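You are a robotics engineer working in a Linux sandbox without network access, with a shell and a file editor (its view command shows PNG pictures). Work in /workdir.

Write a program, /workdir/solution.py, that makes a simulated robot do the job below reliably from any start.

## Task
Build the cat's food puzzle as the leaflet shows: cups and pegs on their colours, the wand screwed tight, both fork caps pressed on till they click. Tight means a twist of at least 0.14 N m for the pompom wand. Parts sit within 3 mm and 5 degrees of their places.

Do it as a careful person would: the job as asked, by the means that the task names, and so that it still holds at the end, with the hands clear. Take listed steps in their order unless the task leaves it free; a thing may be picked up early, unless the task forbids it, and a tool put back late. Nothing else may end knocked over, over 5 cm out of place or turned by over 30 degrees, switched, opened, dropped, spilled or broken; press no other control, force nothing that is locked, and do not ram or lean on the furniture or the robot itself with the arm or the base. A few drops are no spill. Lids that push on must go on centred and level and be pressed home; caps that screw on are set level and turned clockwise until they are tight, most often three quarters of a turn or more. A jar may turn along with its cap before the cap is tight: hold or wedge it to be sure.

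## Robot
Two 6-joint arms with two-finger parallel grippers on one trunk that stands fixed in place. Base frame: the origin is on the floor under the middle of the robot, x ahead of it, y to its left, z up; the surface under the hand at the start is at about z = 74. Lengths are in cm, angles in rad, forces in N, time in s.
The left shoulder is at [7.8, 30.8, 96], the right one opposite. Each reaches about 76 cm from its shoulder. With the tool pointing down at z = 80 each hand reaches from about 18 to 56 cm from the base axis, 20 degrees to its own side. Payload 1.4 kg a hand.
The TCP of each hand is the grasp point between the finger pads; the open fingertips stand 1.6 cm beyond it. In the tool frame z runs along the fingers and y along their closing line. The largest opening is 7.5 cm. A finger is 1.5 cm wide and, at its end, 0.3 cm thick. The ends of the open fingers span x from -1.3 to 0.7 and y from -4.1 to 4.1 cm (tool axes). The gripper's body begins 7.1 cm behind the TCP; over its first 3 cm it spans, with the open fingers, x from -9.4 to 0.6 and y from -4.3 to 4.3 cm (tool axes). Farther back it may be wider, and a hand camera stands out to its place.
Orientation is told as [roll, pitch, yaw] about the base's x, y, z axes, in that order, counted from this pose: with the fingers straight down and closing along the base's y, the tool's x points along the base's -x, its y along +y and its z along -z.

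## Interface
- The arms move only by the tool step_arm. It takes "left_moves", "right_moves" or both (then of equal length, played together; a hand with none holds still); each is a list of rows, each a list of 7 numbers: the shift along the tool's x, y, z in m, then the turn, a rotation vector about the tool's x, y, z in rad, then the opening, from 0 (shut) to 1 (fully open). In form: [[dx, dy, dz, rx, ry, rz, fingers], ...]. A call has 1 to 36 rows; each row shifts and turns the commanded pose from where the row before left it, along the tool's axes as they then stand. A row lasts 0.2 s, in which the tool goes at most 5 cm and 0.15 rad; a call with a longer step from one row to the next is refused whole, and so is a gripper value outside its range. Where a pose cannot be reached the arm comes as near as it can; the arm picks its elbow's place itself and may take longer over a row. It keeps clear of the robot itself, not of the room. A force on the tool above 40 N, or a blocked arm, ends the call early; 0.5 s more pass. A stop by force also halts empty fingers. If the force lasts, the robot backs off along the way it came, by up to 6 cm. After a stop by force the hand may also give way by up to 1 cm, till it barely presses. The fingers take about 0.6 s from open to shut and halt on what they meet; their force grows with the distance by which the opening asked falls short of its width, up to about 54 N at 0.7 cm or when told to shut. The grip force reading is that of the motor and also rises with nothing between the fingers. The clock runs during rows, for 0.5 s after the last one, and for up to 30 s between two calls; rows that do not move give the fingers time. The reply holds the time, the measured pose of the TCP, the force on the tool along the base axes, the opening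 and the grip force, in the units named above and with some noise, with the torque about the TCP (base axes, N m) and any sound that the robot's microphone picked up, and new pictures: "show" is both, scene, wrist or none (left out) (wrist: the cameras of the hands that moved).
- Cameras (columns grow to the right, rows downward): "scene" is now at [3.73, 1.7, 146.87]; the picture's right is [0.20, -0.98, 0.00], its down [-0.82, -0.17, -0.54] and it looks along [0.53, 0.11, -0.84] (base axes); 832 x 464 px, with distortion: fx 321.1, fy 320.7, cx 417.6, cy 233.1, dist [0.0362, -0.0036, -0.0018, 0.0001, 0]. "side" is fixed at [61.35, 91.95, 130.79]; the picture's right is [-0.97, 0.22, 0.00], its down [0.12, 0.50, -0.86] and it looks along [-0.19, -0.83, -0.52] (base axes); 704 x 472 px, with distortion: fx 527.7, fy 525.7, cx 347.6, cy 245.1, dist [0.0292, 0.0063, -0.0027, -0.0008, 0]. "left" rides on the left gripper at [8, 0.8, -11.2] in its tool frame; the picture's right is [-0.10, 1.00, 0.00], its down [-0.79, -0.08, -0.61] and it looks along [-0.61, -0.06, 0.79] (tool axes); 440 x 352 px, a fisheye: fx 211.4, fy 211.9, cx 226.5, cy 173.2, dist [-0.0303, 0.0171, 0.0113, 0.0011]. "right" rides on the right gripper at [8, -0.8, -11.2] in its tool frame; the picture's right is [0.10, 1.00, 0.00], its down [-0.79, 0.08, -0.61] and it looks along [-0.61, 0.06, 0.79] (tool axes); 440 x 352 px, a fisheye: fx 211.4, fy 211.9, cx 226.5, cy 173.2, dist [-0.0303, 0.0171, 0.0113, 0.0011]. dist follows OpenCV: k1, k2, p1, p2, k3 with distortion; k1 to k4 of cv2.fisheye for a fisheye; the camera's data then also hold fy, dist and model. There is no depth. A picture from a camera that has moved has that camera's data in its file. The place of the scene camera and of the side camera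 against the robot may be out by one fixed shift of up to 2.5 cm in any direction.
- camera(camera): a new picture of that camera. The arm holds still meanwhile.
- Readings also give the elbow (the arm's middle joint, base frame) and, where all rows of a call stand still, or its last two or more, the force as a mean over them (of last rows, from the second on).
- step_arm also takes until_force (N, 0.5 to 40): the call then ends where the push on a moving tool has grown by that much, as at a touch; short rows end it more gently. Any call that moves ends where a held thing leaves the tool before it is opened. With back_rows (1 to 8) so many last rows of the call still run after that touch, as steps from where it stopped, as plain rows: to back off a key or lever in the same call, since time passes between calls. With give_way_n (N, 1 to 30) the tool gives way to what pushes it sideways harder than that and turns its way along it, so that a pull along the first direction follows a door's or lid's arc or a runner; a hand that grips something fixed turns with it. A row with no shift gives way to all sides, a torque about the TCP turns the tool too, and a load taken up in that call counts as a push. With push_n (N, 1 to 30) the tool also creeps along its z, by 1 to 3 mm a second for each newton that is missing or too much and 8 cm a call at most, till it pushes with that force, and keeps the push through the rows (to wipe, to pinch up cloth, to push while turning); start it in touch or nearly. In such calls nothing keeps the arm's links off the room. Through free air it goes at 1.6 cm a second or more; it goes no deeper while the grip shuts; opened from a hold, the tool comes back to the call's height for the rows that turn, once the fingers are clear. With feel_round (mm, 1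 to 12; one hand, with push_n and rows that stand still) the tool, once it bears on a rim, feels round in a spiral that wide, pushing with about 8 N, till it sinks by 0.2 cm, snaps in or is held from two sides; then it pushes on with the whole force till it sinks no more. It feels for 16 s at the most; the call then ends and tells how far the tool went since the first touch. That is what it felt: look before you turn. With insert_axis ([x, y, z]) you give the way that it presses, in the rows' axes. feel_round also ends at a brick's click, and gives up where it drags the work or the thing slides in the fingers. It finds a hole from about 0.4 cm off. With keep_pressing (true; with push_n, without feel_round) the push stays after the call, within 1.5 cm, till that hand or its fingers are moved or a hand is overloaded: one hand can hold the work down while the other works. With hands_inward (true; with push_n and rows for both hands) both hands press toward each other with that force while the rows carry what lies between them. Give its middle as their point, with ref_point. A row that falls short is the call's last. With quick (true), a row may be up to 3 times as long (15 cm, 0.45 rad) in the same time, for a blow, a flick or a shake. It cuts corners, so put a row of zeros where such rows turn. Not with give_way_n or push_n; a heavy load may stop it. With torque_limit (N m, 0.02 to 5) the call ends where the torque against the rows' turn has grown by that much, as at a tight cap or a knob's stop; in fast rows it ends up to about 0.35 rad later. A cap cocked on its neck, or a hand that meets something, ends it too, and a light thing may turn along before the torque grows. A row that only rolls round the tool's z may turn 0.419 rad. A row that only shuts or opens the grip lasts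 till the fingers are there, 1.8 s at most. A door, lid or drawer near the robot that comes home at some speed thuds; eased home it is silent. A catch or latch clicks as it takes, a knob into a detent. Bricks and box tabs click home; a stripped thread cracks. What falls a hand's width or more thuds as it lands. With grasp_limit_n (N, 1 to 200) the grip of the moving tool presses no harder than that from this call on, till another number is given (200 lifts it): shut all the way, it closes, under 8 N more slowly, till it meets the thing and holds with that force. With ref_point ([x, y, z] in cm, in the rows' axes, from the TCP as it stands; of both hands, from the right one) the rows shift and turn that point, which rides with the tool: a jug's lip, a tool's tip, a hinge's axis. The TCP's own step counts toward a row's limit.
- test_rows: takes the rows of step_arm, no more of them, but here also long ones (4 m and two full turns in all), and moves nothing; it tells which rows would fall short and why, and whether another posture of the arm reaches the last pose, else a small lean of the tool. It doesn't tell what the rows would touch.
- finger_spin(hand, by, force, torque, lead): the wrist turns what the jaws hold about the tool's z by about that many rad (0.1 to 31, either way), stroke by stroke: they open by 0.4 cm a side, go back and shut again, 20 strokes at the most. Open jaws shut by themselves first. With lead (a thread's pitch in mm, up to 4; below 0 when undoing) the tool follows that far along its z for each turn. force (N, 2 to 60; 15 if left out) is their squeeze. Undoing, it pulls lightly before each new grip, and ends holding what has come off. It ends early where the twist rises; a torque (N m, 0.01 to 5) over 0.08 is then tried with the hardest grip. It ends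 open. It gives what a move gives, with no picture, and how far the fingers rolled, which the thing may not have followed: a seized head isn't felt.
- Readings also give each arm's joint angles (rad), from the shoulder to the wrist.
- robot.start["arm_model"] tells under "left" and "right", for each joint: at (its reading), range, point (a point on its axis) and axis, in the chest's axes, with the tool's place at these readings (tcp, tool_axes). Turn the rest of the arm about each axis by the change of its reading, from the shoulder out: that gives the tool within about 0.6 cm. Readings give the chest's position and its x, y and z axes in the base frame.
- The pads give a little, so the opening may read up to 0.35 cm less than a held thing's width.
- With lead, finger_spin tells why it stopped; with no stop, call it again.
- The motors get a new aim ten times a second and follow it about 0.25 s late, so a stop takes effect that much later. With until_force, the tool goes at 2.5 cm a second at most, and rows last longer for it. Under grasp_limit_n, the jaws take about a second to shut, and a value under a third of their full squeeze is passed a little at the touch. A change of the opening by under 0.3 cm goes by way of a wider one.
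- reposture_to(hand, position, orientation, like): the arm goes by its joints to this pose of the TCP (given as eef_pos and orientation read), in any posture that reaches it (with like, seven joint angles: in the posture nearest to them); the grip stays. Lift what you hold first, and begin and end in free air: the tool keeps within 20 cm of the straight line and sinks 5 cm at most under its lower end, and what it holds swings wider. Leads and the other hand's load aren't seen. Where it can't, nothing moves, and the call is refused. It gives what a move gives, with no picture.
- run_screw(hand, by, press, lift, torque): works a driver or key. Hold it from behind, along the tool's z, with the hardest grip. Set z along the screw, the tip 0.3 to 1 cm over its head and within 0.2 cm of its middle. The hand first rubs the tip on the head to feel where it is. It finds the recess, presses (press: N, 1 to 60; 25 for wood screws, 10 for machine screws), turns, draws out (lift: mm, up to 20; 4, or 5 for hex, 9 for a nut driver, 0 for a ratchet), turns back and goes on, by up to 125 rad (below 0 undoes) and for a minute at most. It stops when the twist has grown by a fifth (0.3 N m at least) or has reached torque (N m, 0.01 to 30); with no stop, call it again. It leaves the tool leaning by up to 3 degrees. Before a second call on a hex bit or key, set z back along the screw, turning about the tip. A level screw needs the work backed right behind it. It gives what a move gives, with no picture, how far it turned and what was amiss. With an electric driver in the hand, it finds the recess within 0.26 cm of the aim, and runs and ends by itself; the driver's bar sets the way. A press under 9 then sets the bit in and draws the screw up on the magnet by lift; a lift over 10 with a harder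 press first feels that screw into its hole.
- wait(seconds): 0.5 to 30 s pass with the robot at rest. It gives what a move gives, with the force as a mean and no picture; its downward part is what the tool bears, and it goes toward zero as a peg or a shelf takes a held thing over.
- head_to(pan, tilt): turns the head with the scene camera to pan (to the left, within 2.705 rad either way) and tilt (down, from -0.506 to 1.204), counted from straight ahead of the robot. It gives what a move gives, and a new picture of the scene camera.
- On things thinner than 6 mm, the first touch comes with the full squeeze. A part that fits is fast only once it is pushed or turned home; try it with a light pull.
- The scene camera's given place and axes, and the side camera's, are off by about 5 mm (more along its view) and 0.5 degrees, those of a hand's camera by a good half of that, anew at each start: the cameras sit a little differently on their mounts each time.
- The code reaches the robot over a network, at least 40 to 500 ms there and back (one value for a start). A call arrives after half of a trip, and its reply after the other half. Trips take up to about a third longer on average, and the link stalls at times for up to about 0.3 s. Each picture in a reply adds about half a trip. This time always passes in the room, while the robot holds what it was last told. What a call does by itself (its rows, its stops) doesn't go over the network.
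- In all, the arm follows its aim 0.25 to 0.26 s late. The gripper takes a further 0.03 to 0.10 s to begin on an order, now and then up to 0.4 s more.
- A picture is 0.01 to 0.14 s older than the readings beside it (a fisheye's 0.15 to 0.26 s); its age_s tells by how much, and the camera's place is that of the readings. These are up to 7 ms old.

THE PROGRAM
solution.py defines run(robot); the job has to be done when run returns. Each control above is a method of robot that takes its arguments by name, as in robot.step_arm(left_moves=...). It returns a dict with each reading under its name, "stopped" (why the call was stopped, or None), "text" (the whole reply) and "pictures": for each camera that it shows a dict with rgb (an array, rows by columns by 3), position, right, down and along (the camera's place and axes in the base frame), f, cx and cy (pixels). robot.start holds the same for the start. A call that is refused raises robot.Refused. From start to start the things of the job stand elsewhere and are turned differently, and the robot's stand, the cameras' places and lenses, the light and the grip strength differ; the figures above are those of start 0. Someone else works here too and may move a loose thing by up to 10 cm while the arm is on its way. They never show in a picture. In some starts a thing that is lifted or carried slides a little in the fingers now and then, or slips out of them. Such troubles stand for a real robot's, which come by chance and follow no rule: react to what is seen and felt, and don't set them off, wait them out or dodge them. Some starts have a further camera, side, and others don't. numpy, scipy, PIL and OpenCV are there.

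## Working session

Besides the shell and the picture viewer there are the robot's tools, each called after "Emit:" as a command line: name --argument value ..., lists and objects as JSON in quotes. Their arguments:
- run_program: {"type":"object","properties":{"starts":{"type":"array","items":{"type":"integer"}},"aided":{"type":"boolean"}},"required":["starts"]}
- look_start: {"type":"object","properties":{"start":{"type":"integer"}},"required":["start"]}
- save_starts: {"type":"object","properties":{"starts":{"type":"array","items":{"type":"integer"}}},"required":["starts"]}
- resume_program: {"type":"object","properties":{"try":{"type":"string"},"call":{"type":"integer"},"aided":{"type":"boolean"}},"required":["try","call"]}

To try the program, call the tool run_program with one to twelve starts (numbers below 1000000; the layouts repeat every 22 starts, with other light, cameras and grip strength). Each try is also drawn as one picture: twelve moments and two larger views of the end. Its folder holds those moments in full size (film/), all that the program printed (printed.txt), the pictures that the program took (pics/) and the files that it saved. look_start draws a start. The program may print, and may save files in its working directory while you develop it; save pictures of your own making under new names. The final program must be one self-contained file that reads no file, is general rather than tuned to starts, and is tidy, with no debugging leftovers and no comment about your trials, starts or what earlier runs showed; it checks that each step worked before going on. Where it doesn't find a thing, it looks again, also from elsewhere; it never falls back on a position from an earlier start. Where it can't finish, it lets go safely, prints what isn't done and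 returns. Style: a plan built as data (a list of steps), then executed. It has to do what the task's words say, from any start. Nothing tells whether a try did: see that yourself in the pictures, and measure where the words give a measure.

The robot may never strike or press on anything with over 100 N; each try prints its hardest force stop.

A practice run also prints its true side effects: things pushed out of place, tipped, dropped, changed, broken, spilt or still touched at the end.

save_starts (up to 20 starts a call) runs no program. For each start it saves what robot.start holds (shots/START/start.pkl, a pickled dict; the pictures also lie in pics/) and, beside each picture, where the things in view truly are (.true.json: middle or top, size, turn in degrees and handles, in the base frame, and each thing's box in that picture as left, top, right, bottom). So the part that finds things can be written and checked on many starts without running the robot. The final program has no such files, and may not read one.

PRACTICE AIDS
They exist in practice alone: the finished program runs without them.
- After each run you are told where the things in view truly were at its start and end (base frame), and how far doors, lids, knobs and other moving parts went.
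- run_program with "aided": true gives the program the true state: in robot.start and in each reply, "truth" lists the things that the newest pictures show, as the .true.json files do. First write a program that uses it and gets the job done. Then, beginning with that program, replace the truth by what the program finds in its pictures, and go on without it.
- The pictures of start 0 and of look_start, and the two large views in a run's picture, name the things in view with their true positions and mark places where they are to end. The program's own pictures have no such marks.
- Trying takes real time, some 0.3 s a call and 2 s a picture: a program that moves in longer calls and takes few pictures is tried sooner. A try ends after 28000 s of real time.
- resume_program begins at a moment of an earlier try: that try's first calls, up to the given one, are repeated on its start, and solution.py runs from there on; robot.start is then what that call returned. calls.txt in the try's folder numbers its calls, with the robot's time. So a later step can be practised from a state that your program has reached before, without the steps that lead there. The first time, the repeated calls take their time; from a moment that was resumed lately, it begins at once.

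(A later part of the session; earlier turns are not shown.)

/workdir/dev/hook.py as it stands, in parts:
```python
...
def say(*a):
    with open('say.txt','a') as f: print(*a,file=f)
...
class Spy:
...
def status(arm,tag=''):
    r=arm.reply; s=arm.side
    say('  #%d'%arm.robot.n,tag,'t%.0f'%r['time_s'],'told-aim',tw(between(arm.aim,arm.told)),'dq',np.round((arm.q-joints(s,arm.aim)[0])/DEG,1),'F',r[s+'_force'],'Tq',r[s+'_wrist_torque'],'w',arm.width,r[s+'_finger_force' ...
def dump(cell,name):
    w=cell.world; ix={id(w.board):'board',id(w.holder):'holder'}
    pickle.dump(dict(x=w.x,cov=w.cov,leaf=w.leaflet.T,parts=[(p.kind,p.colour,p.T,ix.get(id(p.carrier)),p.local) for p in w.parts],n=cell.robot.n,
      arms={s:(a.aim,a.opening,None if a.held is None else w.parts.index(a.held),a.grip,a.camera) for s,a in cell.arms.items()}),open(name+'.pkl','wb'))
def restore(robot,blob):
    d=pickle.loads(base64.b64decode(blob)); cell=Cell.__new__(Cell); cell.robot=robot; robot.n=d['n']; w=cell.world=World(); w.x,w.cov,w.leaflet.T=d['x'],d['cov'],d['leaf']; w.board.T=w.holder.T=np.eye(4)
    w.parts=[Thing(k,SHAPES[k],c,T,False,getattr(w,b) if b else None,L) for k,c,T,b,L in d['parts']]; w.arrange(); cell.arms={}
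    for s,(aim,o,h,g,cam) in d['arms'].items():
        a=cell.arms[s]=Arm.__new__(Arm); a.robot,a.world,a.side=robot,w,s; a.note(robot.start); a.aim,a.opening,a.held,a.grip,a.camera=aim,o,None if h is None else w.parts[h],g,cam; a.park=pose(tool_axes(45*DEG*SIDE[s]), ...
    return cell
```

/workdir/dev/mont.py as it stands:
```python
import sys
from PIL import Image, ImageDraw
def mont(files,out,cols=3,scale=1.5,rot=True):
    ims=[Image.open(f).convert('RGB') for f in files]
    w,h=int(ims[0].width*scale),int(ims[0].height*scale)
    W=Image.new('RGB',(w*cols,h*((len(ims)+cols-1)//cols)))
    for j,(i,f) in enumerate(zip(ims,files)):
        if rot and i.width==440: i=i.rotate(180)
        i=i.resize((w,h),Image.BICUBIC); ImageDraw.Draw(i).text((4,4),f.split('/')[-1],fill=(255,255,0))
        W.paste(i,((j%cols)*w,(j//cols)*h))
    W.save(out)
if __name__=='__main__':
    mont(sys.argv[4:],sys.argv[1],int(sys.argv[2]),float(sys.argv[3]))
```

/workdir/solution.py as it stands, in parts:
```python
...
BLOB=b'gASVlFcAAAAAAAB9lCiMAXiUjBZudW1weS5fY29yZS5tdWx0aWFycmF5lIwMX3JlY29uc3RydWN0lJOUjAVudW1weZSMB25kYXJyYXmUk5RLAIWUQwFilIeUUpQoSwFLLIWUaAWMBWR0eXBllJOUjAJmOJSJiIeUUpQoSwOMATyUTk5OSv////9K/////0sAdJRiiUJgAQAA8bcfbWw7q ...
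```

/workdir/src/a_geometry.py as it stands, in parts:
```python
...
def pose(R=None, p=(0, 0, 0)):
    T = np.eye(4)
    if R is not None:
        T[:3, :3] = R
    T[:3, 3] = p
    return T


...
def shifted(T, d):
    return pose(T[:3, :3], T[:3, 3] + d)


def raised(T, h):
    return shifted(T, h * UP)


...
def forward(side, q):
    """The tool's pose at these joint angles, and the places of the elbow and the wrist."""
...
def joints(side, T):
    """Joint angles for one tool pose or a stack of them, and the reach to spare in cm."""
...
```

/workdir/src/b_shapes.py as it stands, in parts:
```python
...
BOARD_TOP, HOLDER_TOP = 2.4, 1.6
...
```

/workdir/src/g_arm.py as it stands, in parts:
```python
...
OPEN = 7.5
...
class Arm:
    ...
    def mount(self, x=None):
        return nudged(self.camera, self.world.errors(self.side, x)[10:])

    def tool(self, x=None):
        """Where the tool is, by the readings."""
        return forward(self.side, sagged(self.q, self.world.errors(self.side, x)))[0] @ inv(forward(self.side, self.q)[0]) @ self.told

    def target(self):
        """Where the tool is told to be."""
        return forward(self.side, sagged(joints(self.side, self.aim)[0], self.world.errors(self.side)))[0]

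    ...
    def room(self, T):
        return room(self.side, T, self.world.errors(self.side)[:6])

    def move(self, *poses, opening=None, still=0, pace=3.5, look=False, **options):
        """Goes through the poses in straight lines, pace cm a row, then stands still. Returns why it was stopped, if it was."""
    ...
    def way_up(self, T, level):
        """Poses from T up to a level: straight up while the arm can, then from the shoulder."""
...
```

```bash
cd /workdir && cat src/g_arm.py src/h_cell.py mk.sh dev/hook.py dev/x_lib.py dev/x4.py dev/x5.py dev/x6.py
```

```text
# ----------------------------------------------------------------------------- arms

OPEN = 7.5
JOINT_PLAY = np.array([0.12, 0.05, 0.05, 0.06, 0.08, 0.08]) * DEG


class Trouble(Exception):
    """A step did not go as it should."""


def line_of(A, B, shift, turn):
    """Poses from A, which is left out, to B, in steps no longer than these."""
    twist = between(A, B)
    n = max(1, math.ceil(norm(twist[3:]) / shift), math.ceil(norm(twist[:3]) / turn))
    return [nudged(A, twist * (i + 1) / n) for i in range(n)]


class Arm:
    """One arm with its gripper and camera. Its methods take and give true poses; aim and told are in the robot's own terms."""

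    def __init__(self, robot, world, side):
        self.robot, self.world, self.side = robot, world, side
        self.note(robot.start)
        self.aim, self.opening = self.told, self.width
        self.held, self.grip = None, None
        self.camera = pose(rot(rotvec((inv(self.told) @ View(robot.start["pictures"][side]).given)[:3, :3])), (8, 0.8 * SIDE[side], -11.1))
        self.park = pose(tool_axes(45 * DEG * SIDE[side]), (22, 50 * SIDE[side], 99))

    def note(self, reply):
        self.reply = reply
        self.told = pose(Rotation.from_euler("xyz", reply[self.side + "_orientation"]).as_matrix() @ DOWN, reply[self.side + "_eef_pos"])
        self.q = np.delete(reply[self.side + "_joint angles"], 2)
        self.width = reply[self.side + "_grip_width"]

    def mount(self, x=None):
        return nudged(self.camera, self.world.errors(self.side, x)[10:])

    def tool(self, x=None):
        """Where the tool is, by the readings."""
        return forward(self.side, sagged(self.q, self.world.errors(self.side, x)))[0] @ inv(forward(self.side, self.q)[0]) @ self.told

    def target(self):
        """Where the tool is told to be."""
        return forward(self.side, sagged(joints(self.side, self.aim)[0], self.world.errors(self.side)))[0]

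    def order(self, T):
        q = true = joints(self.side, T)[0]
        for _ in range(3):
            q = q + true - sagged(q, self.world.errors(self.side))
        return forward(self.side, np.clip(q, JOINT_RANGE[:, 0] + (0, 0, FOREARM_BEND, 0, 0, 0), JOINT_RANGE[:, 1]))[0]

    def room(self, T):
        return room(self.side, T, self.world.errors(self.side)[:6])

    def move(self, *poses, opening=None, still=0, pace=3.5, look=False, **options):
        """Goes through the poses in straight lines, pace cm a row, then stands still. Returns why it was stopped, if it was."""
        self.opening = self.opening if opening is None else opening
        fingers, start, aims = float(np.clip(self.opening / OPEN, 0, 1)), self.target(), [self.aim]
        for end in poses:
            for T in line_of(start, end, pace, pace / 30):
                aims += line_of(aims[-1], self.order(T), 4.8, 0.14)
            start = end
        aims += [aims[-1]] * (still + 3 * look)
        steps = [inv(a) @ b for a, b in zip(aims, aims[1:])]
        rows = [[*(step[:3, 3] / 100).tolist(), *rotvec(step[:3, :3]).tolist(), fingers] for step in steps]
        for i in range(0, len(rows), 36):
            last = i + 36 >= len(rows)
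            self.note(self.robot.step_arm(**{self.side + "_moves": rows[i:i + 36]}, show="wrist" if look and last else "none", **options))
            self.aim = self.told if self.reply["stopped"] else aims[-1] if last else aims[i + 36]
            if self.reply["stopped"]:
                break
        return self.reply["stopped"]

    def surroundings(self, tool):
        """What the hand's camera may see, the hand and its load included."""
        if self.held is not None:
            self.held.put(tool @ self.grip)
        return self.world.things() + gripper(tool, self.width)

    def look(self, search=False):
        """The hand camera's picture at this place, with its pose fitted to the board and the holder, and the tool's pose by it."""
        if self.side not in (self.reply.get("pictures") or {}):
            self.move(look=True)
        view = View(self.reply["pictures"][self.side])
        J = slopes(lambda q: forward(self.side, q)[0] @ self.camera, self.q) * JOINT_PLAY
        wobble = J @ J.T + np.diag([5e-4] * 3 + [0.03] * 3) ** 2
        view.counts = self.world.absorb(view, lambda x: self.tool(x) @ self.mount(x), wobble, self.world.bases, self.surroundings(self.tool()), search)
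        view.tool = view.T @ inv(self.mount())
        view.things = self.surroundings(view.tool)
        return view

    def look_at_fingers(self):
        """Learns from the open fingers how the camera sits on the hand."""
        view, tool = View(self.reply["pictures"][self.side]), self.tool()
        hand = gripper(tool, self.width, vague=False)
        self.world.absorb(view, lambda x: tool @ self.mount(x), np.diag([2e-4] * 3 + [0.01] * 3) ** 2, hand[:2], self.world.things() + hand, True)

    def balls(self, T):
        balls = [placed(hand_balls(self.side, round(max(self.opening, self.width), 1)), T), arm_balls(self.side, T)]
        if self.held is not None:
            corners = self.held.shape.corners[::1 + len(self.held.shape.corners) // 50]
            balls.append(np.c_[apply(T @ self.grip, corners), np.full(len(corners), 0.3)])
        return np.vstack(balls)

    def way_up(self, T, level):
        """Poses from T up to a level: straight up while the arm can, then from the shoulder."""
        way = [T]
        while T[2, 3] < level - 0.1 and len(way) < 30:
            above = raised(T, min(2.0, level - T[2, 3]))
            T = above if self.room(above) > min(0.4, self.room(T)) else forward(self.side, joints(self.side, T)[0] - (0, 0.035, 0, 0, 0, 0))[0]
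            way.append(T)
        return way

    def travel(self, T, **options):
        """Goes to a pose by a way that is clear of all things."""
        start, things, ways = self.target(), self.world.things(without=[self.held]) + [PLINTH], []
        for level in min(start[2, 3], T[2, 3]) + np.arange(0, 25, 3):
            up, down = self.way_up(start, level), self.way_up(T, level)
            a, b = joints(self.side, up[-1])[0], joints(self.side, down[-1])[0]
            across = [forward(self.side, q)[0] for q in np.linspace(a, b, 2 + int(abs(b - a).max() / 0.035))]
            ways.append((min(clearance(self.balls(P), things) for P in across), up[1:] + across[1:] + down[-2::-1]))
            if ways[-1][0] > 1.8:
                break
        gap, way = max(ways, key=lambda entry: entry[0])
        if gap < 0.5:
            raise Trouble("no clear way for the arm")
        if self.move(*way, **options):
            raise Trouble("the arm was stopped on its way")


# ----------------------------------------------------------------------------- looking round

KIT = ([("wand", "fork")] + [("fork", "fork")] * 2 + [("fence", "teal")] * 3 + [("tall peg", "orange")] * 3 + [("drum", "purple")]
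       + [("cup", colour) for colour in CUP_WELLS] + [("lid", "white")] * 3 + [("cap", "black")] * 2 + [("short peg", "green")] * 2)


class Cell:
    """The robot with its two arms and what it knows of the table."""

    def __init__(self, robot):
        self.robot, self.world = robot, World()
        self.arms = {side: Arm(robot, self.world, side) for side in SIDE}

    def park(self, but=None):
        for side, arm in self.arms.items():
            if side != but and norm(between(arm.target(), arm.park)[3:]) > 6:
                arm.travel(arm.park)

    def head_view(self, pan=0.15, tilt=0.95):
        return View(self.robot.head_to(pan=pan, tilt=tilt)["pictures"]["scene"])

    def anchor(self, view):
        world = self.world
        return world.absorb(view, lambda x: nudged(view.given, world.errors("head", x)), np.diag([1e-3] * 3 + [0.05] * 3) ** 2,
                            world.bases, world.things(), True)

    def begin(self):
        world = self.world
        for arm in self.arms.values():
            if arm.move(*arm.way_up(arm.target(), 98)[1:], opening=OPEN, still=1):
                raise Trouble("the arm was stopped on its way")
        self.park()
        view = self.head_view()
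        for base in (world.board, world.holder):
            world.loosen(base, 0, 0, find_base(view, base)[1])
            self.anchor(view)
        world.leaflet.T = find_leaflet(view, world.leaflet, world.things())[1]
        for kind, colour in KIT:
            part = Thing(kind, SHAPES[kind], colour)
            if kind in HOLDER_PLACES:
                part.put(world.holder.T @ HOLDER_PLACES[kind][sum(p.kind == kind for p in world.parts)], world.holder)
            world.parts.append(part)
        for arm in self.arms.values():
            self.calibrate(arm)
        self.anchor(view)
        world.leaflet.T = find_leaflet(view, world.leaflet, world.things())[1]
        for part in world.parts:
            if part.T is None:
                part.put(find_on_table(view, part, world.things())[1])

    def calibrate(self, arm):
        """Looks at the board from several postures, high above everything."""
        s, base, middle = SIDE[arm.side], arm_base(arm.side), self.world.board.middle
        ahead = math.atan2(*(middle - base)[1::-1])
        own = np.array([36, 38 * s, 0])
        for tilt, yaw, back in ((20, ahead - 0.7 * s, 14), (0, ahead, 14), (40, ahead, 9), (20, ahead + 0.7 * s, 14),
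                                (15, math.atan2(*(middle - own)[1::-1]), norm((middle - own)[:2]))):
            T = pose(tool_axes(yaw, tilt * DEG), (middle[0] - back * math.cos(yaw), middle[1] - back * math.sin(yaw), 94))
            for _ in range(30):
                if arm.room(T) < 2:
                    T = shifted(T, unit(((30, 30 * s, 0) - T[:3, 3]) * (1, 1, 0)))
            arm.travel(T, look=True)
            arm.look_at_fingers()
            arm.look(search=True)
        arm.travel(arm.park)


#!/bin/sh
# usage: mk.sh [-s state.pkl] dev files...
cd /workdir; S=""; if [ "$1" = "-s" ]; then S=$2; shift 2; fi
cat src/[a-h]_*.py dev/hook.py "$@" > solution.py
if [ -n "$S" ]; then python3 -c "import base64,sys,pickle;print('BLOB=%r'%base64.b64encode(open('$S','rb').read()));print('call',pickle.load(open('$S','rb'))['n'],file=sys.stderr)" >> solution.py; fi
python3 -c "import ast;ast.parse(open('solution.py').read())"
import pickle,time,base64,zlib,traceback,os
np.set_printoptions(precision=2,suppress=True,linewidth=200)
def say(*a):
    with open('say.txt','a') as f: print(*a,file=f)
def tw(t): return '[%s]deg [%s]mm'%(' '.join('%.1f'%x for x in t[:3]/DEG),' '.join('%.1f'%x for x in t[3:]*10))
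class Spy:
    def __init__(s,robot): s.r=robot; s.start=robot.start; s.Refused=robot.Refused; s.n=0
    def __getattr__(s,name):
        def call(**kw):
            r=getattr(s.r,name)(**kw); s.n+=1; return r
        return call
def overlay(view,things,centre,name,r=70,scale=3):
    im=cv2.resize(view.rgb,None,fx=scale,fy=scale,interpolation=cv2.INTER_CUBIC)
    for t in things:
        l=match(view,outline(view,t,getattr(view,'things',things)),2)
        if not len(l.points): continue
        for p,o in zip(view.project(apply(t.T,l.points)),l.agreeing(view)): cv2.circle(im,(int(round(((p[0]+.5)*scale-.5)*8)),int(round(((p[1]+.5)*scale-.5)*8))),8,(0,255,0) if o else (255,0,255),-1,cv2.LINE_AA,3)
    im=cv2.copyMakeBorder(im,900,900,900,900,0); x,y=(np.clip(view.project(centre),0,view.size)*scale+900).astype(int); im=im[y-r*scale:y+r*scale,x-r*scale:x+r*scale]
    if view.fisheye: im=im[::-1,::-1]
    im=np.ascontiguousarray(im); cv2.putText(im,name,(3,14),0,0.5,(255,255,0)); cv2.imwrite('o_%s.jpg'%name,im[...,::-1])
def status(arm,tag=''):
    r=arm.reply; s=arm.side
    say('  #%d'%arm.robot.n,tag,'t%.0f'%r['time_s'],'told-aim',tw(between(arm.aim,arm.told)),'dq',np.round((arm.q-joints(s,arm.aim)[0])/DEG,1),'F',r[s+'_force'],'Tq',r[s+'_wrist_torque'],'w',arm.width,r[s+'_finger_force'],'STOP '+str(r['stopped']) if r['stopped'] else '',*[l for l in r['text'].split('\n') if not l.startswith(('left','right','time_s','chest','head','stopped','right joints','left joints'))])
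def dump(cell,name):
    w=cell.world; ix={id(w.board):'board',id(w.holder):'holder'}
    pickle.dump(dict(x=w.x,cov=w.cov,leaf=w.leaflet.T,parts=[(p.kind,p.colour,p.T,ix.get(id(p.carrier)),p.local) for p in w.parts],n=cell.robot.n,
      arms={s:(a.aim,a.opening,None if a.held is None else w.parts.index(a.held),a.grip,a.camera) for s,a in cell.arms.items()}),open(name+'.pkl','wb'))
def restore(robot,blob):
    d=pickle.loads(base64.b64decode(blob)); cell=Cell.__new__(Cell); cell.robot=robot; robot.n=d['n']; w=cell.world=World(); w.x,w.cov,w.leaflet.T=d['x'],d['cov'],d['leaf']; w.board.T=w.holder.T=np.eye(4)
    w.parts=[Thing(k,SHAPES[k],c,T,False,getattr(w,b) if b else None,L) for k,c,T,b,L in d['parts']]; w.arrange(); cell.arms={}
    for s,(aim,o,h,g,cam) in d['arms'].items():
        a=cell.arms[s]=Arm.__new__(Arm); a.robot,a.world,a.side=robot,w,s; a.note(robot.start); a.aim,a.opening,a.held,a.grip,a.camera=aim,o,None if h is None else w.parts[h],g,cam; a.park=pose(tool_axes(45*DEG*SIDE[s]),(22,50*SIDE[s],99))
    return cell
def hold_freedom(tool,shift,turn):
    R=tool[:3,:3]; return block_diag(R*[0.006,turn,0.006],R*[shift,0.04,shift])
def refit_held(arm,view,shift=0.12,turn=0.03):
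    p=arm.held; T0=p.T; pivot=np.eye(6); d=p.T[:3,3]-view.tool[:3,3]; pivot[3:,:3]=np.cross(np.eye(3),d).T
    r=fit([view],p,view.things,pivot@hold_freedom(view.tool,shift,turn),(4,2.5,2)); arm.grip=inv(view.tool)@p.T
    say('   held',np.round(r,2),tw(between(T0,p.T)),'score %.2f'%shown_well(view,p,view.things),view.counts)
def xpick(cell,part,leg,tag,force=25):
    arm=cell.arms[leg.side]; g=leg.grasp; cell.park(but=leg.side); G=leg.turn@g.G
    tool=part.T@G; say('PICK',part.kind,leg.side,'tilt',round(math.degrees(math.acos(-tool[2,2]))),tool[:3,3],'room %.1f'%arm.room(tool))
    arm.travel(raised(tool,rise(part,part.T,tool)),opening=g.width+g.play,look=True)
    for k in range(3):
        v=arm.look(); T0=part.T; r=fit([v],part,v.things,level_freedom(0.4 if part.carrier is None else 0.05,0.001 if part.kind in ROUND else 0.08 if part.carrier is None else .005)); part.put(part.T,part.carrier)
        tool=part.T@G; err=between(v.tool,tool); status(arm,'pre'); say('   part',np.round(r,2),tw(between(T0,part.T)),'err',tw(err),v.counts)
        if k==0: overlay(v,[part]+cell.world.bases,part.middle,tag+'a')
        if k==2 or k==1 and norm(err[3:])<0.12: break
        arm.move(nudged(arm.target(),err) if k else nudged(arm.target(),err),pace=1.5,look=True)
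    arm.move(opening=0,still=1,grasp_limit_n=force,look=True); status(arm,'shut')
    E=between(np.eye(4),inv(v.tool)@part.T@G)*[0,1,0,1,0,1]; arm.held,arm.grip=part,nudged(np.eye(4),E)@inv(G)
    v=arm.look(); refit_held(arm,v)
    arm.move(raised(arm.target(),3.5),pace=0.7,look=True); status(arm,'up'); v=arm.look(); refit_held(arm,v); overlay(v,[part]+cell.world.bases,part.middle,tag+'b')
    return arm
def xhover(cell,arm,seat,g,tag,gap=0.3):
    part=arm.held; ch=Choice(cell.world,arm.side,part,seat.T,[Grasp(inv(arm.grip),g.width,g.play)]); s=ch.settle(0); S=inv(seat.T)@ch.variants[s]
    tool=ch.tools[0,s]; say('PLACE cost %.1f'%ch.costs[0,s],tool[:3,3],'room %.1f'%arm.room(tool))
    arm.travel(raised(tool,seat.depth+2),look=True)
    for k in range(5):
        v=arm.look(); status(arm,'hover'); refit_held(arm,v,0.05,0.01)
        want=raised(seat.T@S,seat.depth+gap); err=between(part.T,want); say('   err',tw(err))
        if k and norm(err[3:5])<0.05 or k==4: break
        arm.move(want@inv(part.T)@arm.target(),pace=1.0,look=True)
    overlay(v,[part]+cell.world.bases,part.T[:3,3],tag+'c')
    return S,v
def xwhere(arm,seat,S,tag=None):
    v=arm.look(); refit_held(arm,v,0.05,0.01); say('   off seat',tw(between(seat.T@S,arm.held.T)),'| by reading',tw(between(seat.T@S,arm.tool()@arm.grip)))
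    if tag: overlay(v,[arm.held]+arm.world.bases,arm.held.T[:3,3],tag)
def xrelease(cell,arm,seat,S,g,tag):
    part=arm.held; arm.move(opening=g.width+g.play,still=3); status(arm,'open'); arm.held=None; part.put(seat.T@S,seat.carrier)
    arm.move(raised(arm.target(),rise(part,part.T,arm.target())),pace=1.0,look=True); v=arm.look(); T0=part.T
    r=fit([v],part,v.things,np.diag([.02,.02,.01,.05,.05,.4])); say('   final',np.round(r,2),tw(between(T0,part.T))); part.put(part.T,seat.carrier); overlay(v,[part]+cell.world.bases,part.middle,tag+'e')
def xsync(arm):
    arm.note(arm.robot.reposture_to(hand=arm.side,position=arm.aim[:3,3].tolist(),orientation=Rotation.from_matrix(arm.aim[:3,:3]@DOWN).as_euler('xyz').tolist(),like=list(arm.reply[arm.side+'_joint angles']))); status(arm,'sync')
def run(robot):
    cell=restore(Spy(robot),BLOB); W=cell.world; B=BOARD_TOP
    try:
        done=[W.parts[2]]
        for i,(k,L,d) in enumerate([('fork',at(*FORK_SLOTS[0],B-1.2),1.2),('fork',at(*FORK_SLOTS[1],B-1.2),1.2),('drum',at(-8.1,5,B-1.2+5.95),1.9),('cap',at(*FORK_SLOTS[1],B-1.2+6.6),1.2)]):
            if i==0: continue
            seat=Seat(L,W.board,d); part=[p for p in W.parts if p.kind==k and p not in done][-1]; tag='%d'%i; done.append(part)
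            if i==1:
                arm=cell.arms['right']; g=GRASPS['fork'][0]; S=min([np.eye(4),at(0,0,0,math.pi)],key=lambda S:norm(between(seat.T@S,part.T)[:3]))
            else:
                cost,legs=route(W,part,seat); leg=legs[0]; g=leg.grasp
                arm=xpick(cell,part,leg,tag,force=30); S,v=xhover(cell,arm,seat,g,tag); dump(cell,'hover%d'%i)
            z=lambda: say('     off',tw(between(seat.T@S,arm.tool()@arm.grip)))
            down=lambda:(-UP@arm.aim[:3,:3]).tolist()
            if i==1:
                arm.move(still=3,push_n=10,feel_round=5,insert_axis=down()); status(arm,'feel'); z()
            else:
                for j in range(14):
                    arm.move(raised(arm.target(),-0.3),pace=0.15,still=2); status(arm,'down'); z()
                    if arm.reply[arm.side+'_force'][2]>(2.5 if i==2 else 12): break
            xwhere(arm,seat,S,tag+'d'); dump(cell,'down%d'%i)
            if part.T[2,3]-seat.T[2,3]>0.5: return
            if i>1: arm.move(arm.tool(),pace=0.3,still=2); status(arm,'ease')
            xrelease(cell,arm,seat,S,g,tag); part.put(seat.T@S,W.board)
            if i==1: xsync(arm); arm.travel(arm.park,still=2); status(arm,'parked')
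            dump(cell,'done%d'%i)
    except Exception: say(traceback.format_exc())
def run(robot):
    cell=restore(Spy(robot),BLOB); W=cell.world; B=BOARD_TOP
    try:
        arm=cell.arms['left']; part=arm.held; seat=Seat(at(*FORK_SLOTS[1],B-1.2+6.6),W.board,1.2); g=GRASPS['cap'][0]
        S=min([np.eye(4),at(0,0,0,math.pi)],key=lambda S:norm(between(seat.T@S,part.T)[:3]))
        z=lambda: say('     off',tw(between(seat.T@S,arm.tool()@arm.grip)))
        down=lambda:(-UP@arm.aim[:3,:3]).tolist()
        arm.move(still=3,grasp_limit_n=200); status(arm,'grip')
        arm.move(still=3,push_n=9,feel_round=5,insert_axis=down()); status(arm,'feel'); z()
        xwhere(arm,seat,S,'d0'); dump(cell,'felt')
        for j in range(10):
            arm.move(raised(arm.target(),-0.3),pace=0.15,still=2); status(arm,'down'); z()
            if arm.reply[arm.side+'_force'][2]>30 or 'click' in arm.reply['text']: break
        xwhere(arm,seat,S,'d1')
        arm.move(arm.tool(),pace=0.3,still=2); status(arm,'ease')
        xrelease(cell,arm,seat,S,g,'r'); part.put(seat.T@S,W.board); xsync(arm); dump(cell,'capped')
        T0=arm.target(); about=part.middle
        for a,h,b in ((0,0,3),(-30,0,0),(30,0,0),(60,0,0)):
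            T=shifted(turned(T0,UP*a*DEG,about),[-b*.6,b*.6,h])
            if arm.room(T)>0.3: arm.move(T,look=True); v=arm.look(); overlay(v,[part]+W.parts[1:3],part.T[:3,3],'v%d'%a,r=50,scale=4)
    except Exception: say(traceback.format_exc())
def run(robot):
    cell=restore(Spy(robot),BLOB); W=cell.world; B=BOARD_TOP
    try:
        l=cell.arms['left']; r=cell.arms['right']
        l.move(raised(l.target(),3)); l.travel(pose(tool_axes(-60*DEG,60*DEG),(38,5,100)))
        T=pose(tool_axes(-90*DEG,115*DEG),(30,-2,100)); say(l.room(T)); l.move(T)
        R=pose(tool_axes(90*DEG,50*DEG),(30,-4,108)); say(r.room(R))
        r.travel(shifted(R,[0,-12,0]),opening=OPEN); r.move(R,look=True)
        pickle.dump([(r.reply['pictures']['right'],r.tool()@r.mount(),l.tool()@l.grip)],open('u.pkl','wb'))
        r.move(shifted(R,[3,0,0]),look=True); r.move(shifted(R,[0,-4,-1]),look=True)
        r.move(shifted(R,[0,-16,0])); l.move(pose(tool_axes(-100*DEG,150*DEG),(26,4,118))) if l.room(pose(tool_axes(-100*DEG,150*DEG),(26,4,118)))>0 else say('no')
        cell.head_view(0,0.9)
    except Exception: say(traceback.format_exc())
```

```bash
cd /workdir && cat > dev/x6.py <<'EOF'
def run(robot):
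    cell=restore(Spy(robot),BLOB); W=cell.world; B=BOARD_TOP
    try:
        l=cell.arms['left']; r=cell.arms['right']
        def P(m):
            m=np.array(m); U,_,V=np.linalg.svd(m[:,:3]); return pose(U@V,m[:,3])
        L=P([[-0.8727,0.47133,0.12747,47.85],[-0.20154,-0.10995,-0.97329,6.348],[-0.44473,-0.87508,0.19094,111.95]])
        R=P([[-0.95198,-0.05637,0.30094,54.862],[0.29212,0.12707,0.9479,4.223],[-0.09168,0.99029,-0.1045,112.69]])
        def jgo(arm,T,**k):
            a,b=joints(arm.side,arm.target())[0],joints(arm.side,T)[0]
            print(arm.move(*[forward(arm.side,q)[0] for q in np.linspace(a,b,2+int(abs(b-a).max()/0.05))][1:],**k))
        l.move(raised(l.target(),3)); l.move(*l.way_up(l.target(),100)[1:]); jgo(l,L)
        say(l.room(L),r.room(R),r.room(shifted(R,[0,-8,0])))
        jgo(r,shifted(R,[0,-8,0]),opening=OPEN,look=True); out=[]
        out.append((r.reply['pictures']['right'],r.tool()@r.mount(),l.tool()@l.grip))
        for d in ([0,0,0],[-2,-1,2],[-3,-2,-2]):
            r.move(shifted(R,d),look=True); status(r)
            out.append((r.reply['pictures']['right'],r.tool()@r.mount(),l.tool()@l.grip))
        pickle.dump(out,open('u.pkl','wb'))
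    except Exception: say(traceback.format_exc())
EOF
./mk.sh -s runs/013_start9/hover3.pkl dev/x_lib.py dev/x6.py; ls runs/013_start9 runs/014_start9; ls shots | head -40; cat dev/off.py dev/w3.py dev/t3.py
```

```text
runs/013_start9:
calls.txt
done1.pkl
done2.pkl
down1.pkl
down2.pkl
down3.pkl
film
film.png
hover2.pkl
hover3.pkl
o_1d.jpg
o_1e.jpg
o_2a.jpg
o_2b.jpg
o_2c.jpg
o_2d.jpg
o_2e.jpg
o_3a.jpg
o_3b.jpg
o_3c.jpg
o_3d.jpg
pics
printed.txt
say.txt
solution.py

runs/014_start9:
calls.txt
capped.pkl
felt.pkl
film
film.png
o_d0.jpg
o_d1.jpg
o_re.jpg
o_v-30.jpg
o_v0.jpg
o_v30.jpg
pics
printed.txt
say.txt
solution.py
0
1
10
11
12
13
14
15
16
17
18
19
2
20
21
22
23
24
25
3
4
5
6
7
8
9
exec(open('/workdir/dev/base2.py').read())
def world_of(f):
    d=pickle.load(open(f,'rb')); w=World(); w.x,w.cov,w.leaflet.T=d['x'],d['cov'],d['leaf']; w.board.T=w.holder.T=np.eye(4)
    w.parts=[Thing(k,SHAPES[k],c,T,False,getattr(w,b) if b else None,L) for k,c,T,b,L in d['parts']]; w.arrange(); w.d=d; return w
def picture(f):
    j=json.load(open(f[:-4]+'.json')); j['rgb']=cv2.imread(f)[...,::-1].copy(); return View(j)
def anchored(W,f,hide=()):
    c='/tmp/anch_'+f.replace('/','_')+'.pkl'
    if os.path.exists(c):
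        v=picture(f); v.T,v.tool,v.counts=pickle.load(open(c,'rb')); return v
    v=anchored_(W,f,hide); pickle.dump((v.T,v.tool,v.counts),open(c,'wb')); return v
def anchored_(W,f,hide=()):
    """camera pose of a saved wrist picture, fitted to board and holder"""
    v=picture(f); side='left' if 'left' in f else 'right'; cam=W.d['arms'][side][4]
    told=v.given@inv(cam); q=joints(side,told)[0]; e=W.errors(side); mount=nudged(cam,e[10:])
    x,cov=W.x.copy(),W.cov.copy(); T=forward(side,sagged(q,e))[0]@mount
    v.counts=W.absorb(v,lambda x:T,np.diag([.005]*3+[.2]*3)**2,W.bases,W.things(without=hide),True)
    W.x,W.cov=x,cov; W.arrange(); v.tool=v.T@inv(mount); return v
from scipy.spatial import cKDTree
def dimfit(make,d0,sd,groups,colour,rounds=3):
    """groups: [(T0, freedom, [(view, other things)])]"""
    keys=list(sd); x=np.zeros(len(keys)+sum(g[1].shape[1] for g in groups))
    def unpack(x):
        d=dict(d0); d.update({k:d0[k]+sd[k]*x[i] for i,k in enumerate(keys)}); i=len(keys); Ts=[]
        for T,F,_ in groups: Ts.append(nudged(T,F@x[i:i+F.shape[1]])); i+=F.shape[1]
        return d,Ts
    for reach in (4,2.5,2)[-rounds:]:
        d,Ts=unpack(x); sh=make(d); obs=[]
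        for gi,(g,T) in enumerate(zip(groups,Ts)):
            for v,things in g[2]:
                l=match(v,outline(v,Thing('x',sh,colour,T),things),reach); obs.append((gi,v,l,v.project(apply(T,l.points))[l.found]))
        def res(x):
            d,Ts=unpack(x); sh=make(d); out=[x]
            for gi,v,l,p0 in obs:
                if not len(p0): continue
                P,t,o,_=sh.edges(apply(inv(Ts[gi]),v.eye)); P=apply(Ts[gi],P); px=v.project(P); n=unit((v.project(P+0.02*t@Ts[gi][:3,:3].T)-px)[:,::-1]*[1,-1]); n*=np.sign(np.sum(n*(v.project(P+0.02*o@Ts[gi][:3,:3].T)-px),1))[:,None]
                j=cKDTree(np.c_[px,6*n]).query(np.c_[p0,6*l.normals[l.found]])[1]
                out.append(np.sum((px[j]-l.pixels[l.found])*n[j],1)/0.6)
            return np.concatenate(out)
        f=res(x); J=np.array([(res(x+0.1*e)-f)/0.1 for e in np.eye(len(x))]).T; dx=np.zeros(len(x))
        for _ in range(8):
            w=1/(1+(f+J@dx)**2); w[:len(x)]=1; H=J.T@(J*w[:,None]); dx=-np.linalg.solve(H,J.T@(w*f))
        x=x+dx; f=f+J@dx
    d,Ts=unpack(x); e=np.sqrt(np.diag(np.linalg.inv(H)))
    print({k:'%.2f+-%.2f'%(d[k],e[i]*sd[k]) for i,k in enumerate(keys)},'rms px %.2f'%(0.6*np.median(abs(f))*1.48))
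    return d,Ts
exec(open('/workdir/dev/off.py').read())
W=world_of('runs/011_start9/wanded.pkl'); wand=W.parts[0]
make=lambda d:Shape([lathe([(d['r'], 0), (d['r'], d['h']-d['c']), (d['r']-d['c'], d['h'])], "black"), lathe([(d['s'], d['h']), (d['s'], d['z']-1.1)], n=24), ball(d['b'], d['z'], "pink")])
d0=dict(r=1.35,h=2.4,s=.41,z=11.65,b=1.3,c=.1); V=[anchored(W,f) for f in sorted(glob.glob('runs/011_start9/pics/*right.png'))[-8:]]
print([v.counts for v in V])
oth=lambda v,w:W.things(without=[wand])+gripper(v.tool,w)
groups=[(W.board.T@at(*STUD,2.4),np.diag([.003,.003,0.001,.2,.2,.01]),[(v,oth(v,4.4)) for v in V])]
d,Ts=dimfit(make,d0,dict(r=.1,h=.2,s=.05,z=.3,b=.1,c=.05),groups,'fork')
print(between(np.eye(4),inv(W.board.T)@Ts[0])); wand.shape=make(d); wand.T=Ts[0]
save(tile([draw(v,[match(v,outline(v,wand,oth(v,4.4)),2),match(v,outline(v,W.board,oth(v,4.4)+[wand]),2)],4,(v.project(wand.middle),90)) for v in V[::3]],3),'v/a.png')
exec(open('/workdir/dev/base2.py').read())
def load(s):
    W=World()
    for k,c,T in pickle.load(open(f'dev/lay{s}.pkl','rb')):
        if k in('board','holder'): W.loosen(getattr(W,k),0,0,T)
        elif k=='leaflet': W.leaflet.T=T
        else: W.parts.append(Thing(k,SHAPES[k],c,T))
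    return W
B=BOARD_TOP
PLAN=[('wand','fork',at(*STUD,B))]+[('fork','fork',at(*p,B-1.2)) for p in FORK_SLOTS]+[('drum','purple',at(-8.1,5,B-1.2+5.95))]+[('cap','black',at(*p,B-1.2+6.6)) for p in FORK_SLOTS]
PLAN+=[(k,c,at(*p,B-1.1)) for k,c in(('short peg','green'),('tall peg','orange')) for p in PEG_HOLES[c]]+[('fence','teal',at(*p,B-1.2)) for p in FENCE_SLOTS]
PLAN+=[('cup',c,at(*p,B-1.2)) for c,p in CUP_WELLS.items()]+[('lid','white',at(*p,B-1.2+2.25)) for p in CUP_WELLS.values()]
if __name__=='__main__':
  for s in map(int,sys.argv[1:]):
    W=load(s); done=[]; out=[]; t0=time.time()
    for k,c,L in PLAN:
        seat=Seat(L,W.board,1.2); cands=[p for p in W.parts if p.kind==k and p.colour==c and p not in done]
        if not cands: continue
        p=min(cands,key=lambda p:norm(p.T[:3,3]-seat.T[:3,3])); cost,legs=route(W,p,seat)
        tl=lambda l:'%s%d'%(l.side[0],round(math.degrees(math.atan2(-l.grasp.G[2,0],-l.grasp.G[2,2]))))
        out.append('%s:%s'%(k[:2],'NONE' if not legs else '+'.join(tl(l)+('' if l.seat is seat else 'T' if l.seat.carrier is None else 'H') for l in legs)+('(%.0f)'%cost if cost>4.5 else '')))
        p.T=seat.T; done.append(p)
    print(s,' '.join(out),'%.0fs'%(time.time()-t0),flush=True)call 182
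```

View /workdir/start0/pics/000_scene.png

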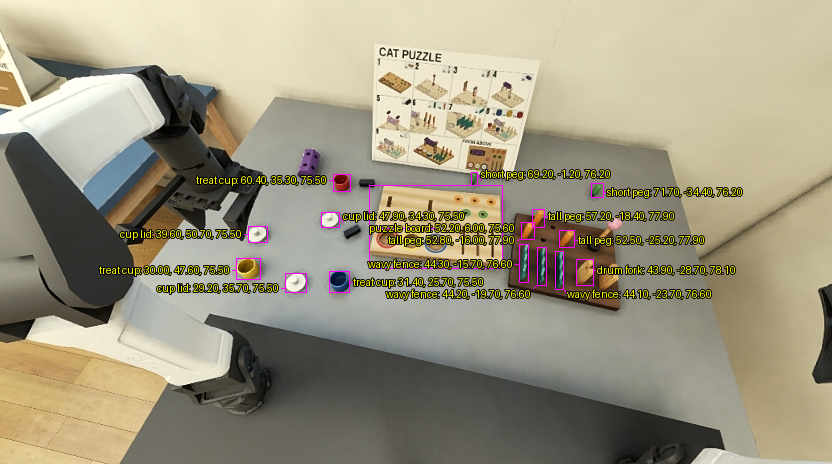

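Emit:
resume_program --try "013_start9" --call 182

```text
start 9: the program ran to its end; ended at 611 s after 8 calls; force stops 0; side effects: cb hood1 is still touched; picture: runs/016_start9/film.png
truly, at the start (base frame, cm): puzzle board middle [47.0, 5.7, 75.6], turned 170.0 degrees; treat cup middle [21.9, 22.3, 75.5], turned -97.0 degrees; cup lid middle [53.5, 24.8, 75.5], turned 125.0 degrees; treat cup middle [22.2, 36.0, 75.5], turned -3.0 degrees; cup lid middle [51.1, 40.5, 75.5], turned 34.0 degrees; treat cup middle [43.4, 31.3, 75.5], turned 55.0 degrees; cup lid middle [74.1, 36.0, 75.5], turned -109.0 degrees; wavy fence middle [44.0, -12.9, 76.6], turned -99.0 degrees; wavy fence middle [43.3, -16.8, 76.6], turned -99.0 degrees; wavy fence middle [42.7, -20.8, 76.6], turned -99.0 degrees; tall peg middle [56.4, -17.2, 77.9], turned -99.0 degrees; tall peg middle [52.4, -14.2, 77.9], turned -99.0 degrees; tall peg middle [50.9, -23.3, 77.9], turned -99.0 degrees; short peg middle [32.6, -28.3, 74.8], turned -103.0 degrees; short peg middle [59.9, -43.0, 76.2], turned -89.0 degrees; drum fork middle [41.9, -25.7, 78.1], turned -99.0 degrees
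truly, at the end (base frame, cm): puzzle board middle [47.0, 5.7, 75.6], turned 170.0 degrees; treat cup middle [21.9, 22.3, 75.5], turned -97.0 degrees; cup lid middle [53.5, 24.8, 75.5], turned 125.0 degrees; treat cup middle [22.2, 36.0, 75.5], turned -3.0 degrees; cup lid middle [51.1, 40.5, 75.5], turned 34.0 degrees; treat cup middle [43.4, 31.3, 75.5], turned 55.0 degrees; cup lid middle [74.1, 36.0, 75.5], turned -109.0 degrees; wavy fence middle [44.0, -12.9, 76.6], turned -99.0 degrees; wavy fence middle [43.3, -16.8, 76.6], turned -99.0 degrees; wavy fence middle [42.7, -20.8, 76.6], turned -99.0 degrees; tall peg middle [56.4, -17.2, 77.9], turned -99.0 degrees; tall peg middle [52.4, -14.2, 77.9], turned -99.0 degrees; tall peg middle [50.9, -23.3, 77.9], turned -99.0 degrees; short peg middle [32.6, -28.3, 74.8], turned -103.0 degrees; short peg middle [59.9, -43.0, 76.2], turned -89.0 degrees; drum fork middle [48.7, 0.3, 78.9], turned -10.0 degrees
None
None
```

```bash
cd /workdir && cat runs/016_start9/say.txt; ls runs/016_start9/pics; python3 dev/mont.py v/m.png 2 1.6 $(ls runs/016_start9/pics/*right.png | tail -4)
```

```text
2.65391227234359 5.305275346190086 6.358617647802585
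  #188  t607 told-aim [0.1 -0.3 0.3]deg [-1.7 0.4 0.7]mm dq [ 0.2 -0.2  0.3 -0.1 -0.2 -0.2] F [-2.1, -0.5, -0.6] Tq [0.01, -0.02, -0.01] w 7.52 0.0 
  #189  t609 told-aim [-0.1 -0.1 -0.0]deg [0.5 1.1 -0.4]mm dq [ 0.1  0.2 -0.2  0.1  0.1 -0.1] F [0.9, 0.8, 0.0] Tq [0.02, -0.01, -0.03] w 7.52 0.2 
  #190  t611 told-aim [-0.0 0.2 -0.1]deg [-0.3 0.2 -0.6]mm dq [ 0.1  0.   0.2 -0.   0.1  0.1] F [0.8, 1.3, 0.7] Tq [-0.02, 0.02, 0.01] w 7.52 0.0 
230_left.json
230_left.png
235_right.json
235_right.png
236_right.json
236_right.png
237_right.json
237_right.png
238_right.json
238_right.png
```

View /workdir/v/m.png

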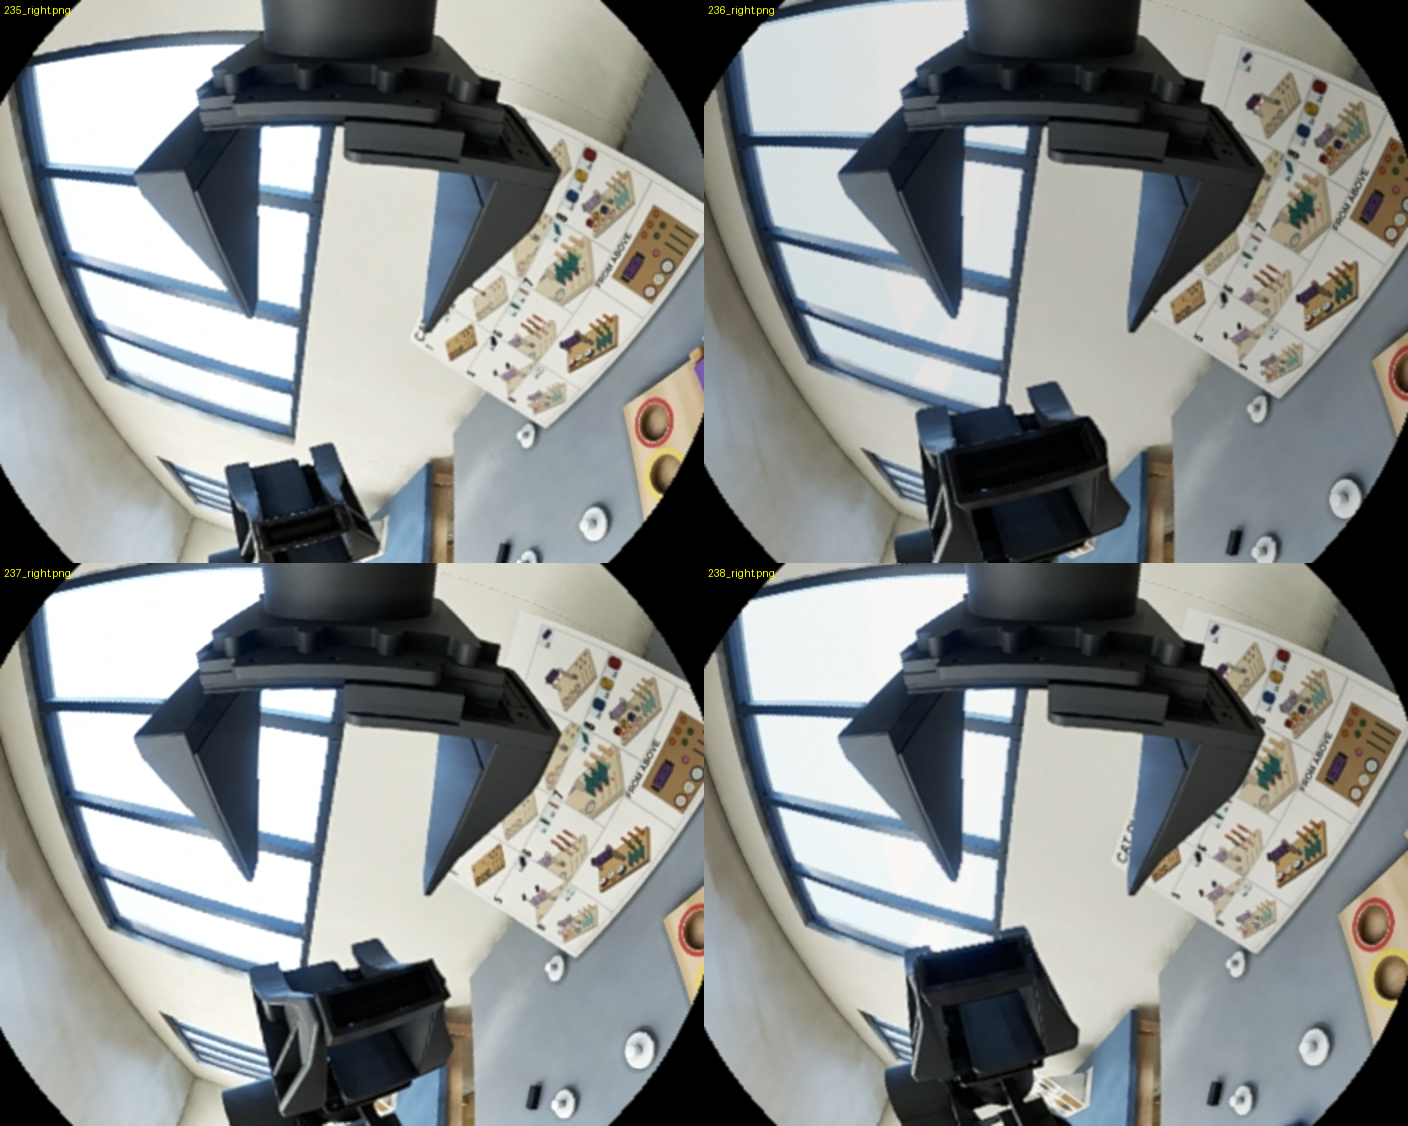

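```bash
cd /workdir && python3 - <<'EOF'
import cv2,numpy as np
ims=[]
for n,(x,y) in (('236',(200,288)),('237',(236,268)),('238',(170,262))):
    im=cv2.imread(f'runs/016_start9/pics/{n}_right.png').astype(np.float32)
    c=im[y-45:y+45,x-70:x+70]; c=cv2.resize(c,None,fx=6,fy=6,interpolation=cv2.INTER_CUBIC)
    c=255*np.clip(c/110,0,1)**0.55; ims.append(c)
ims.append(ims[0]*0)
cv2.imwrite('v/a.png',np.vstack([np.hstack(ims[:2]),np.hstack(ims[2:])]))
EOF
```

```text
[ WARN:0@0.210] global loadsave.cpp:1063 imwrite_ Unsupported depth image for selected encoder is fallbacked to CV_8U.
```

View /workdir/v/a.png

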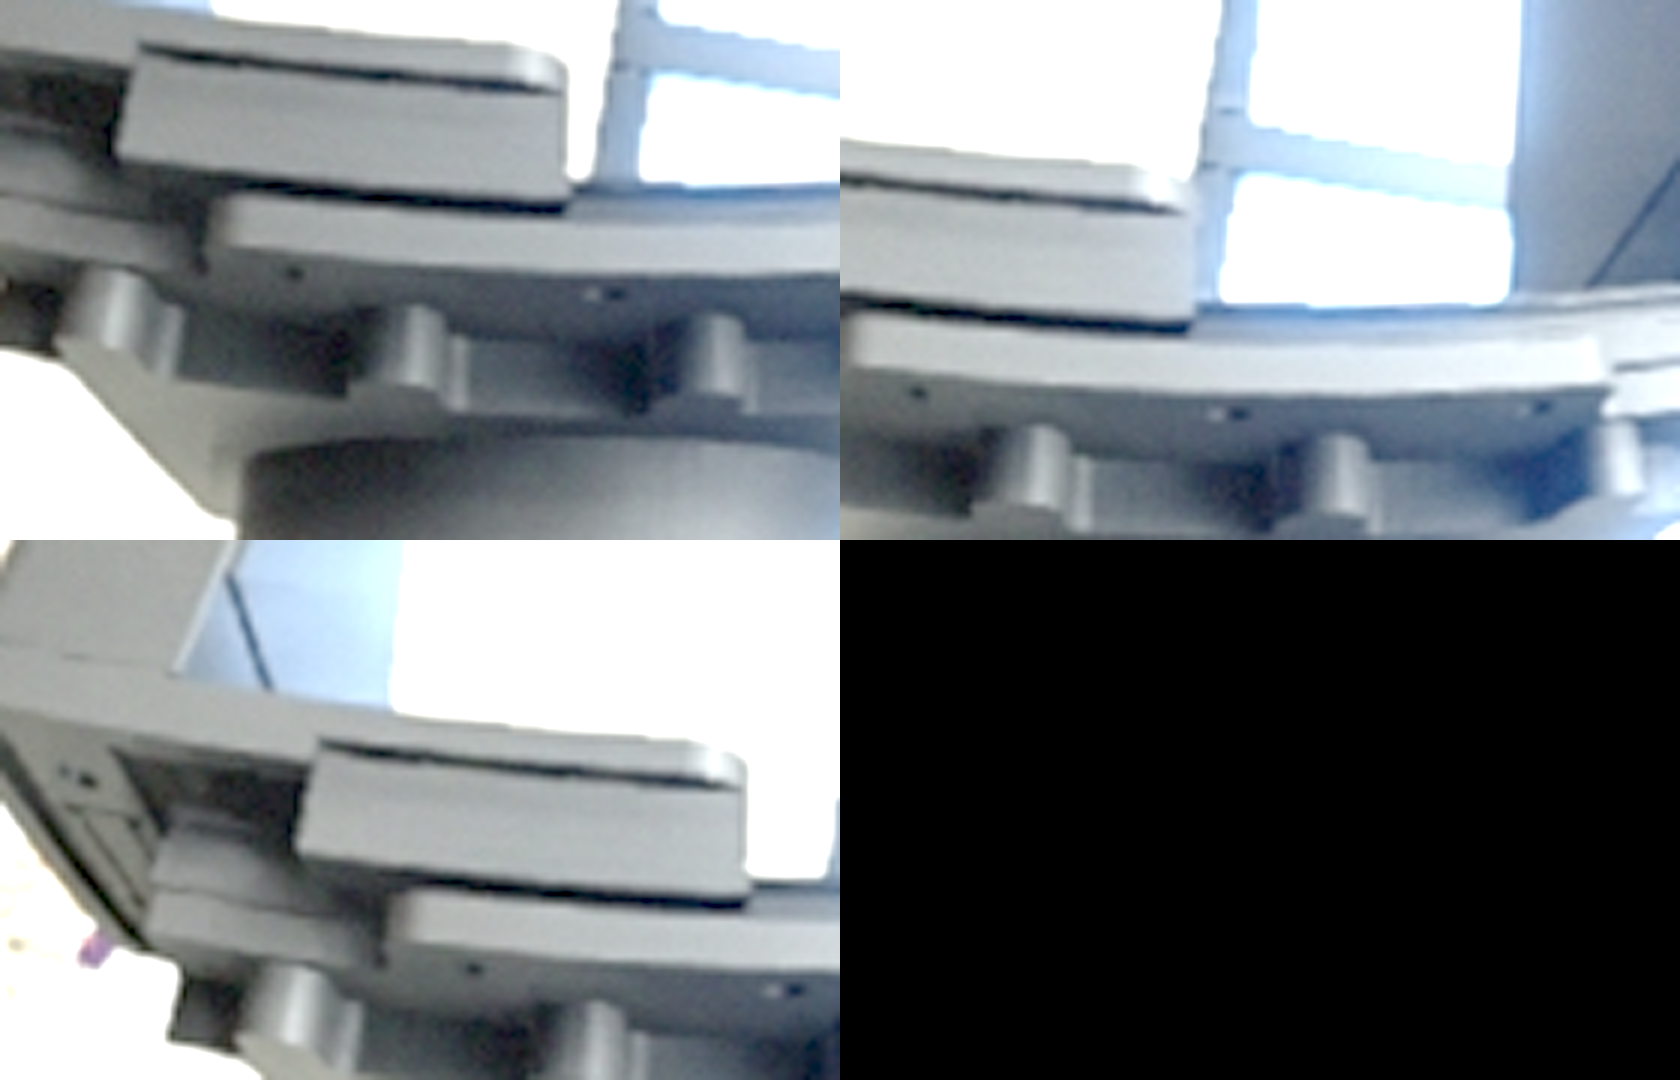

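```bash
cd /workdir && python3 - <<'EOF'
import cv2,numpy as np
ims=[]
for n,(x,y) in (('236',(200,288)),('237',(236,268)),('238',(170,262))):
    im=cv2.imread(f'runs/016_start9/pics/{n}_right.png').astype(np.float32)[::-1,::-1]
    c=im[y-38:y+38,x-62:x+62]; c=cv2.resize(c,None,fx=5,fy=5,interpolation=cv2.INTER_CUBIC)
    c=255*np.clip(c/90,0,1)**0.55; ims.append(c)
cv2.imwrite('v/a.png',np.vstack(ims).astype(np.uint8))
EOF
```

```text
(no output)
```

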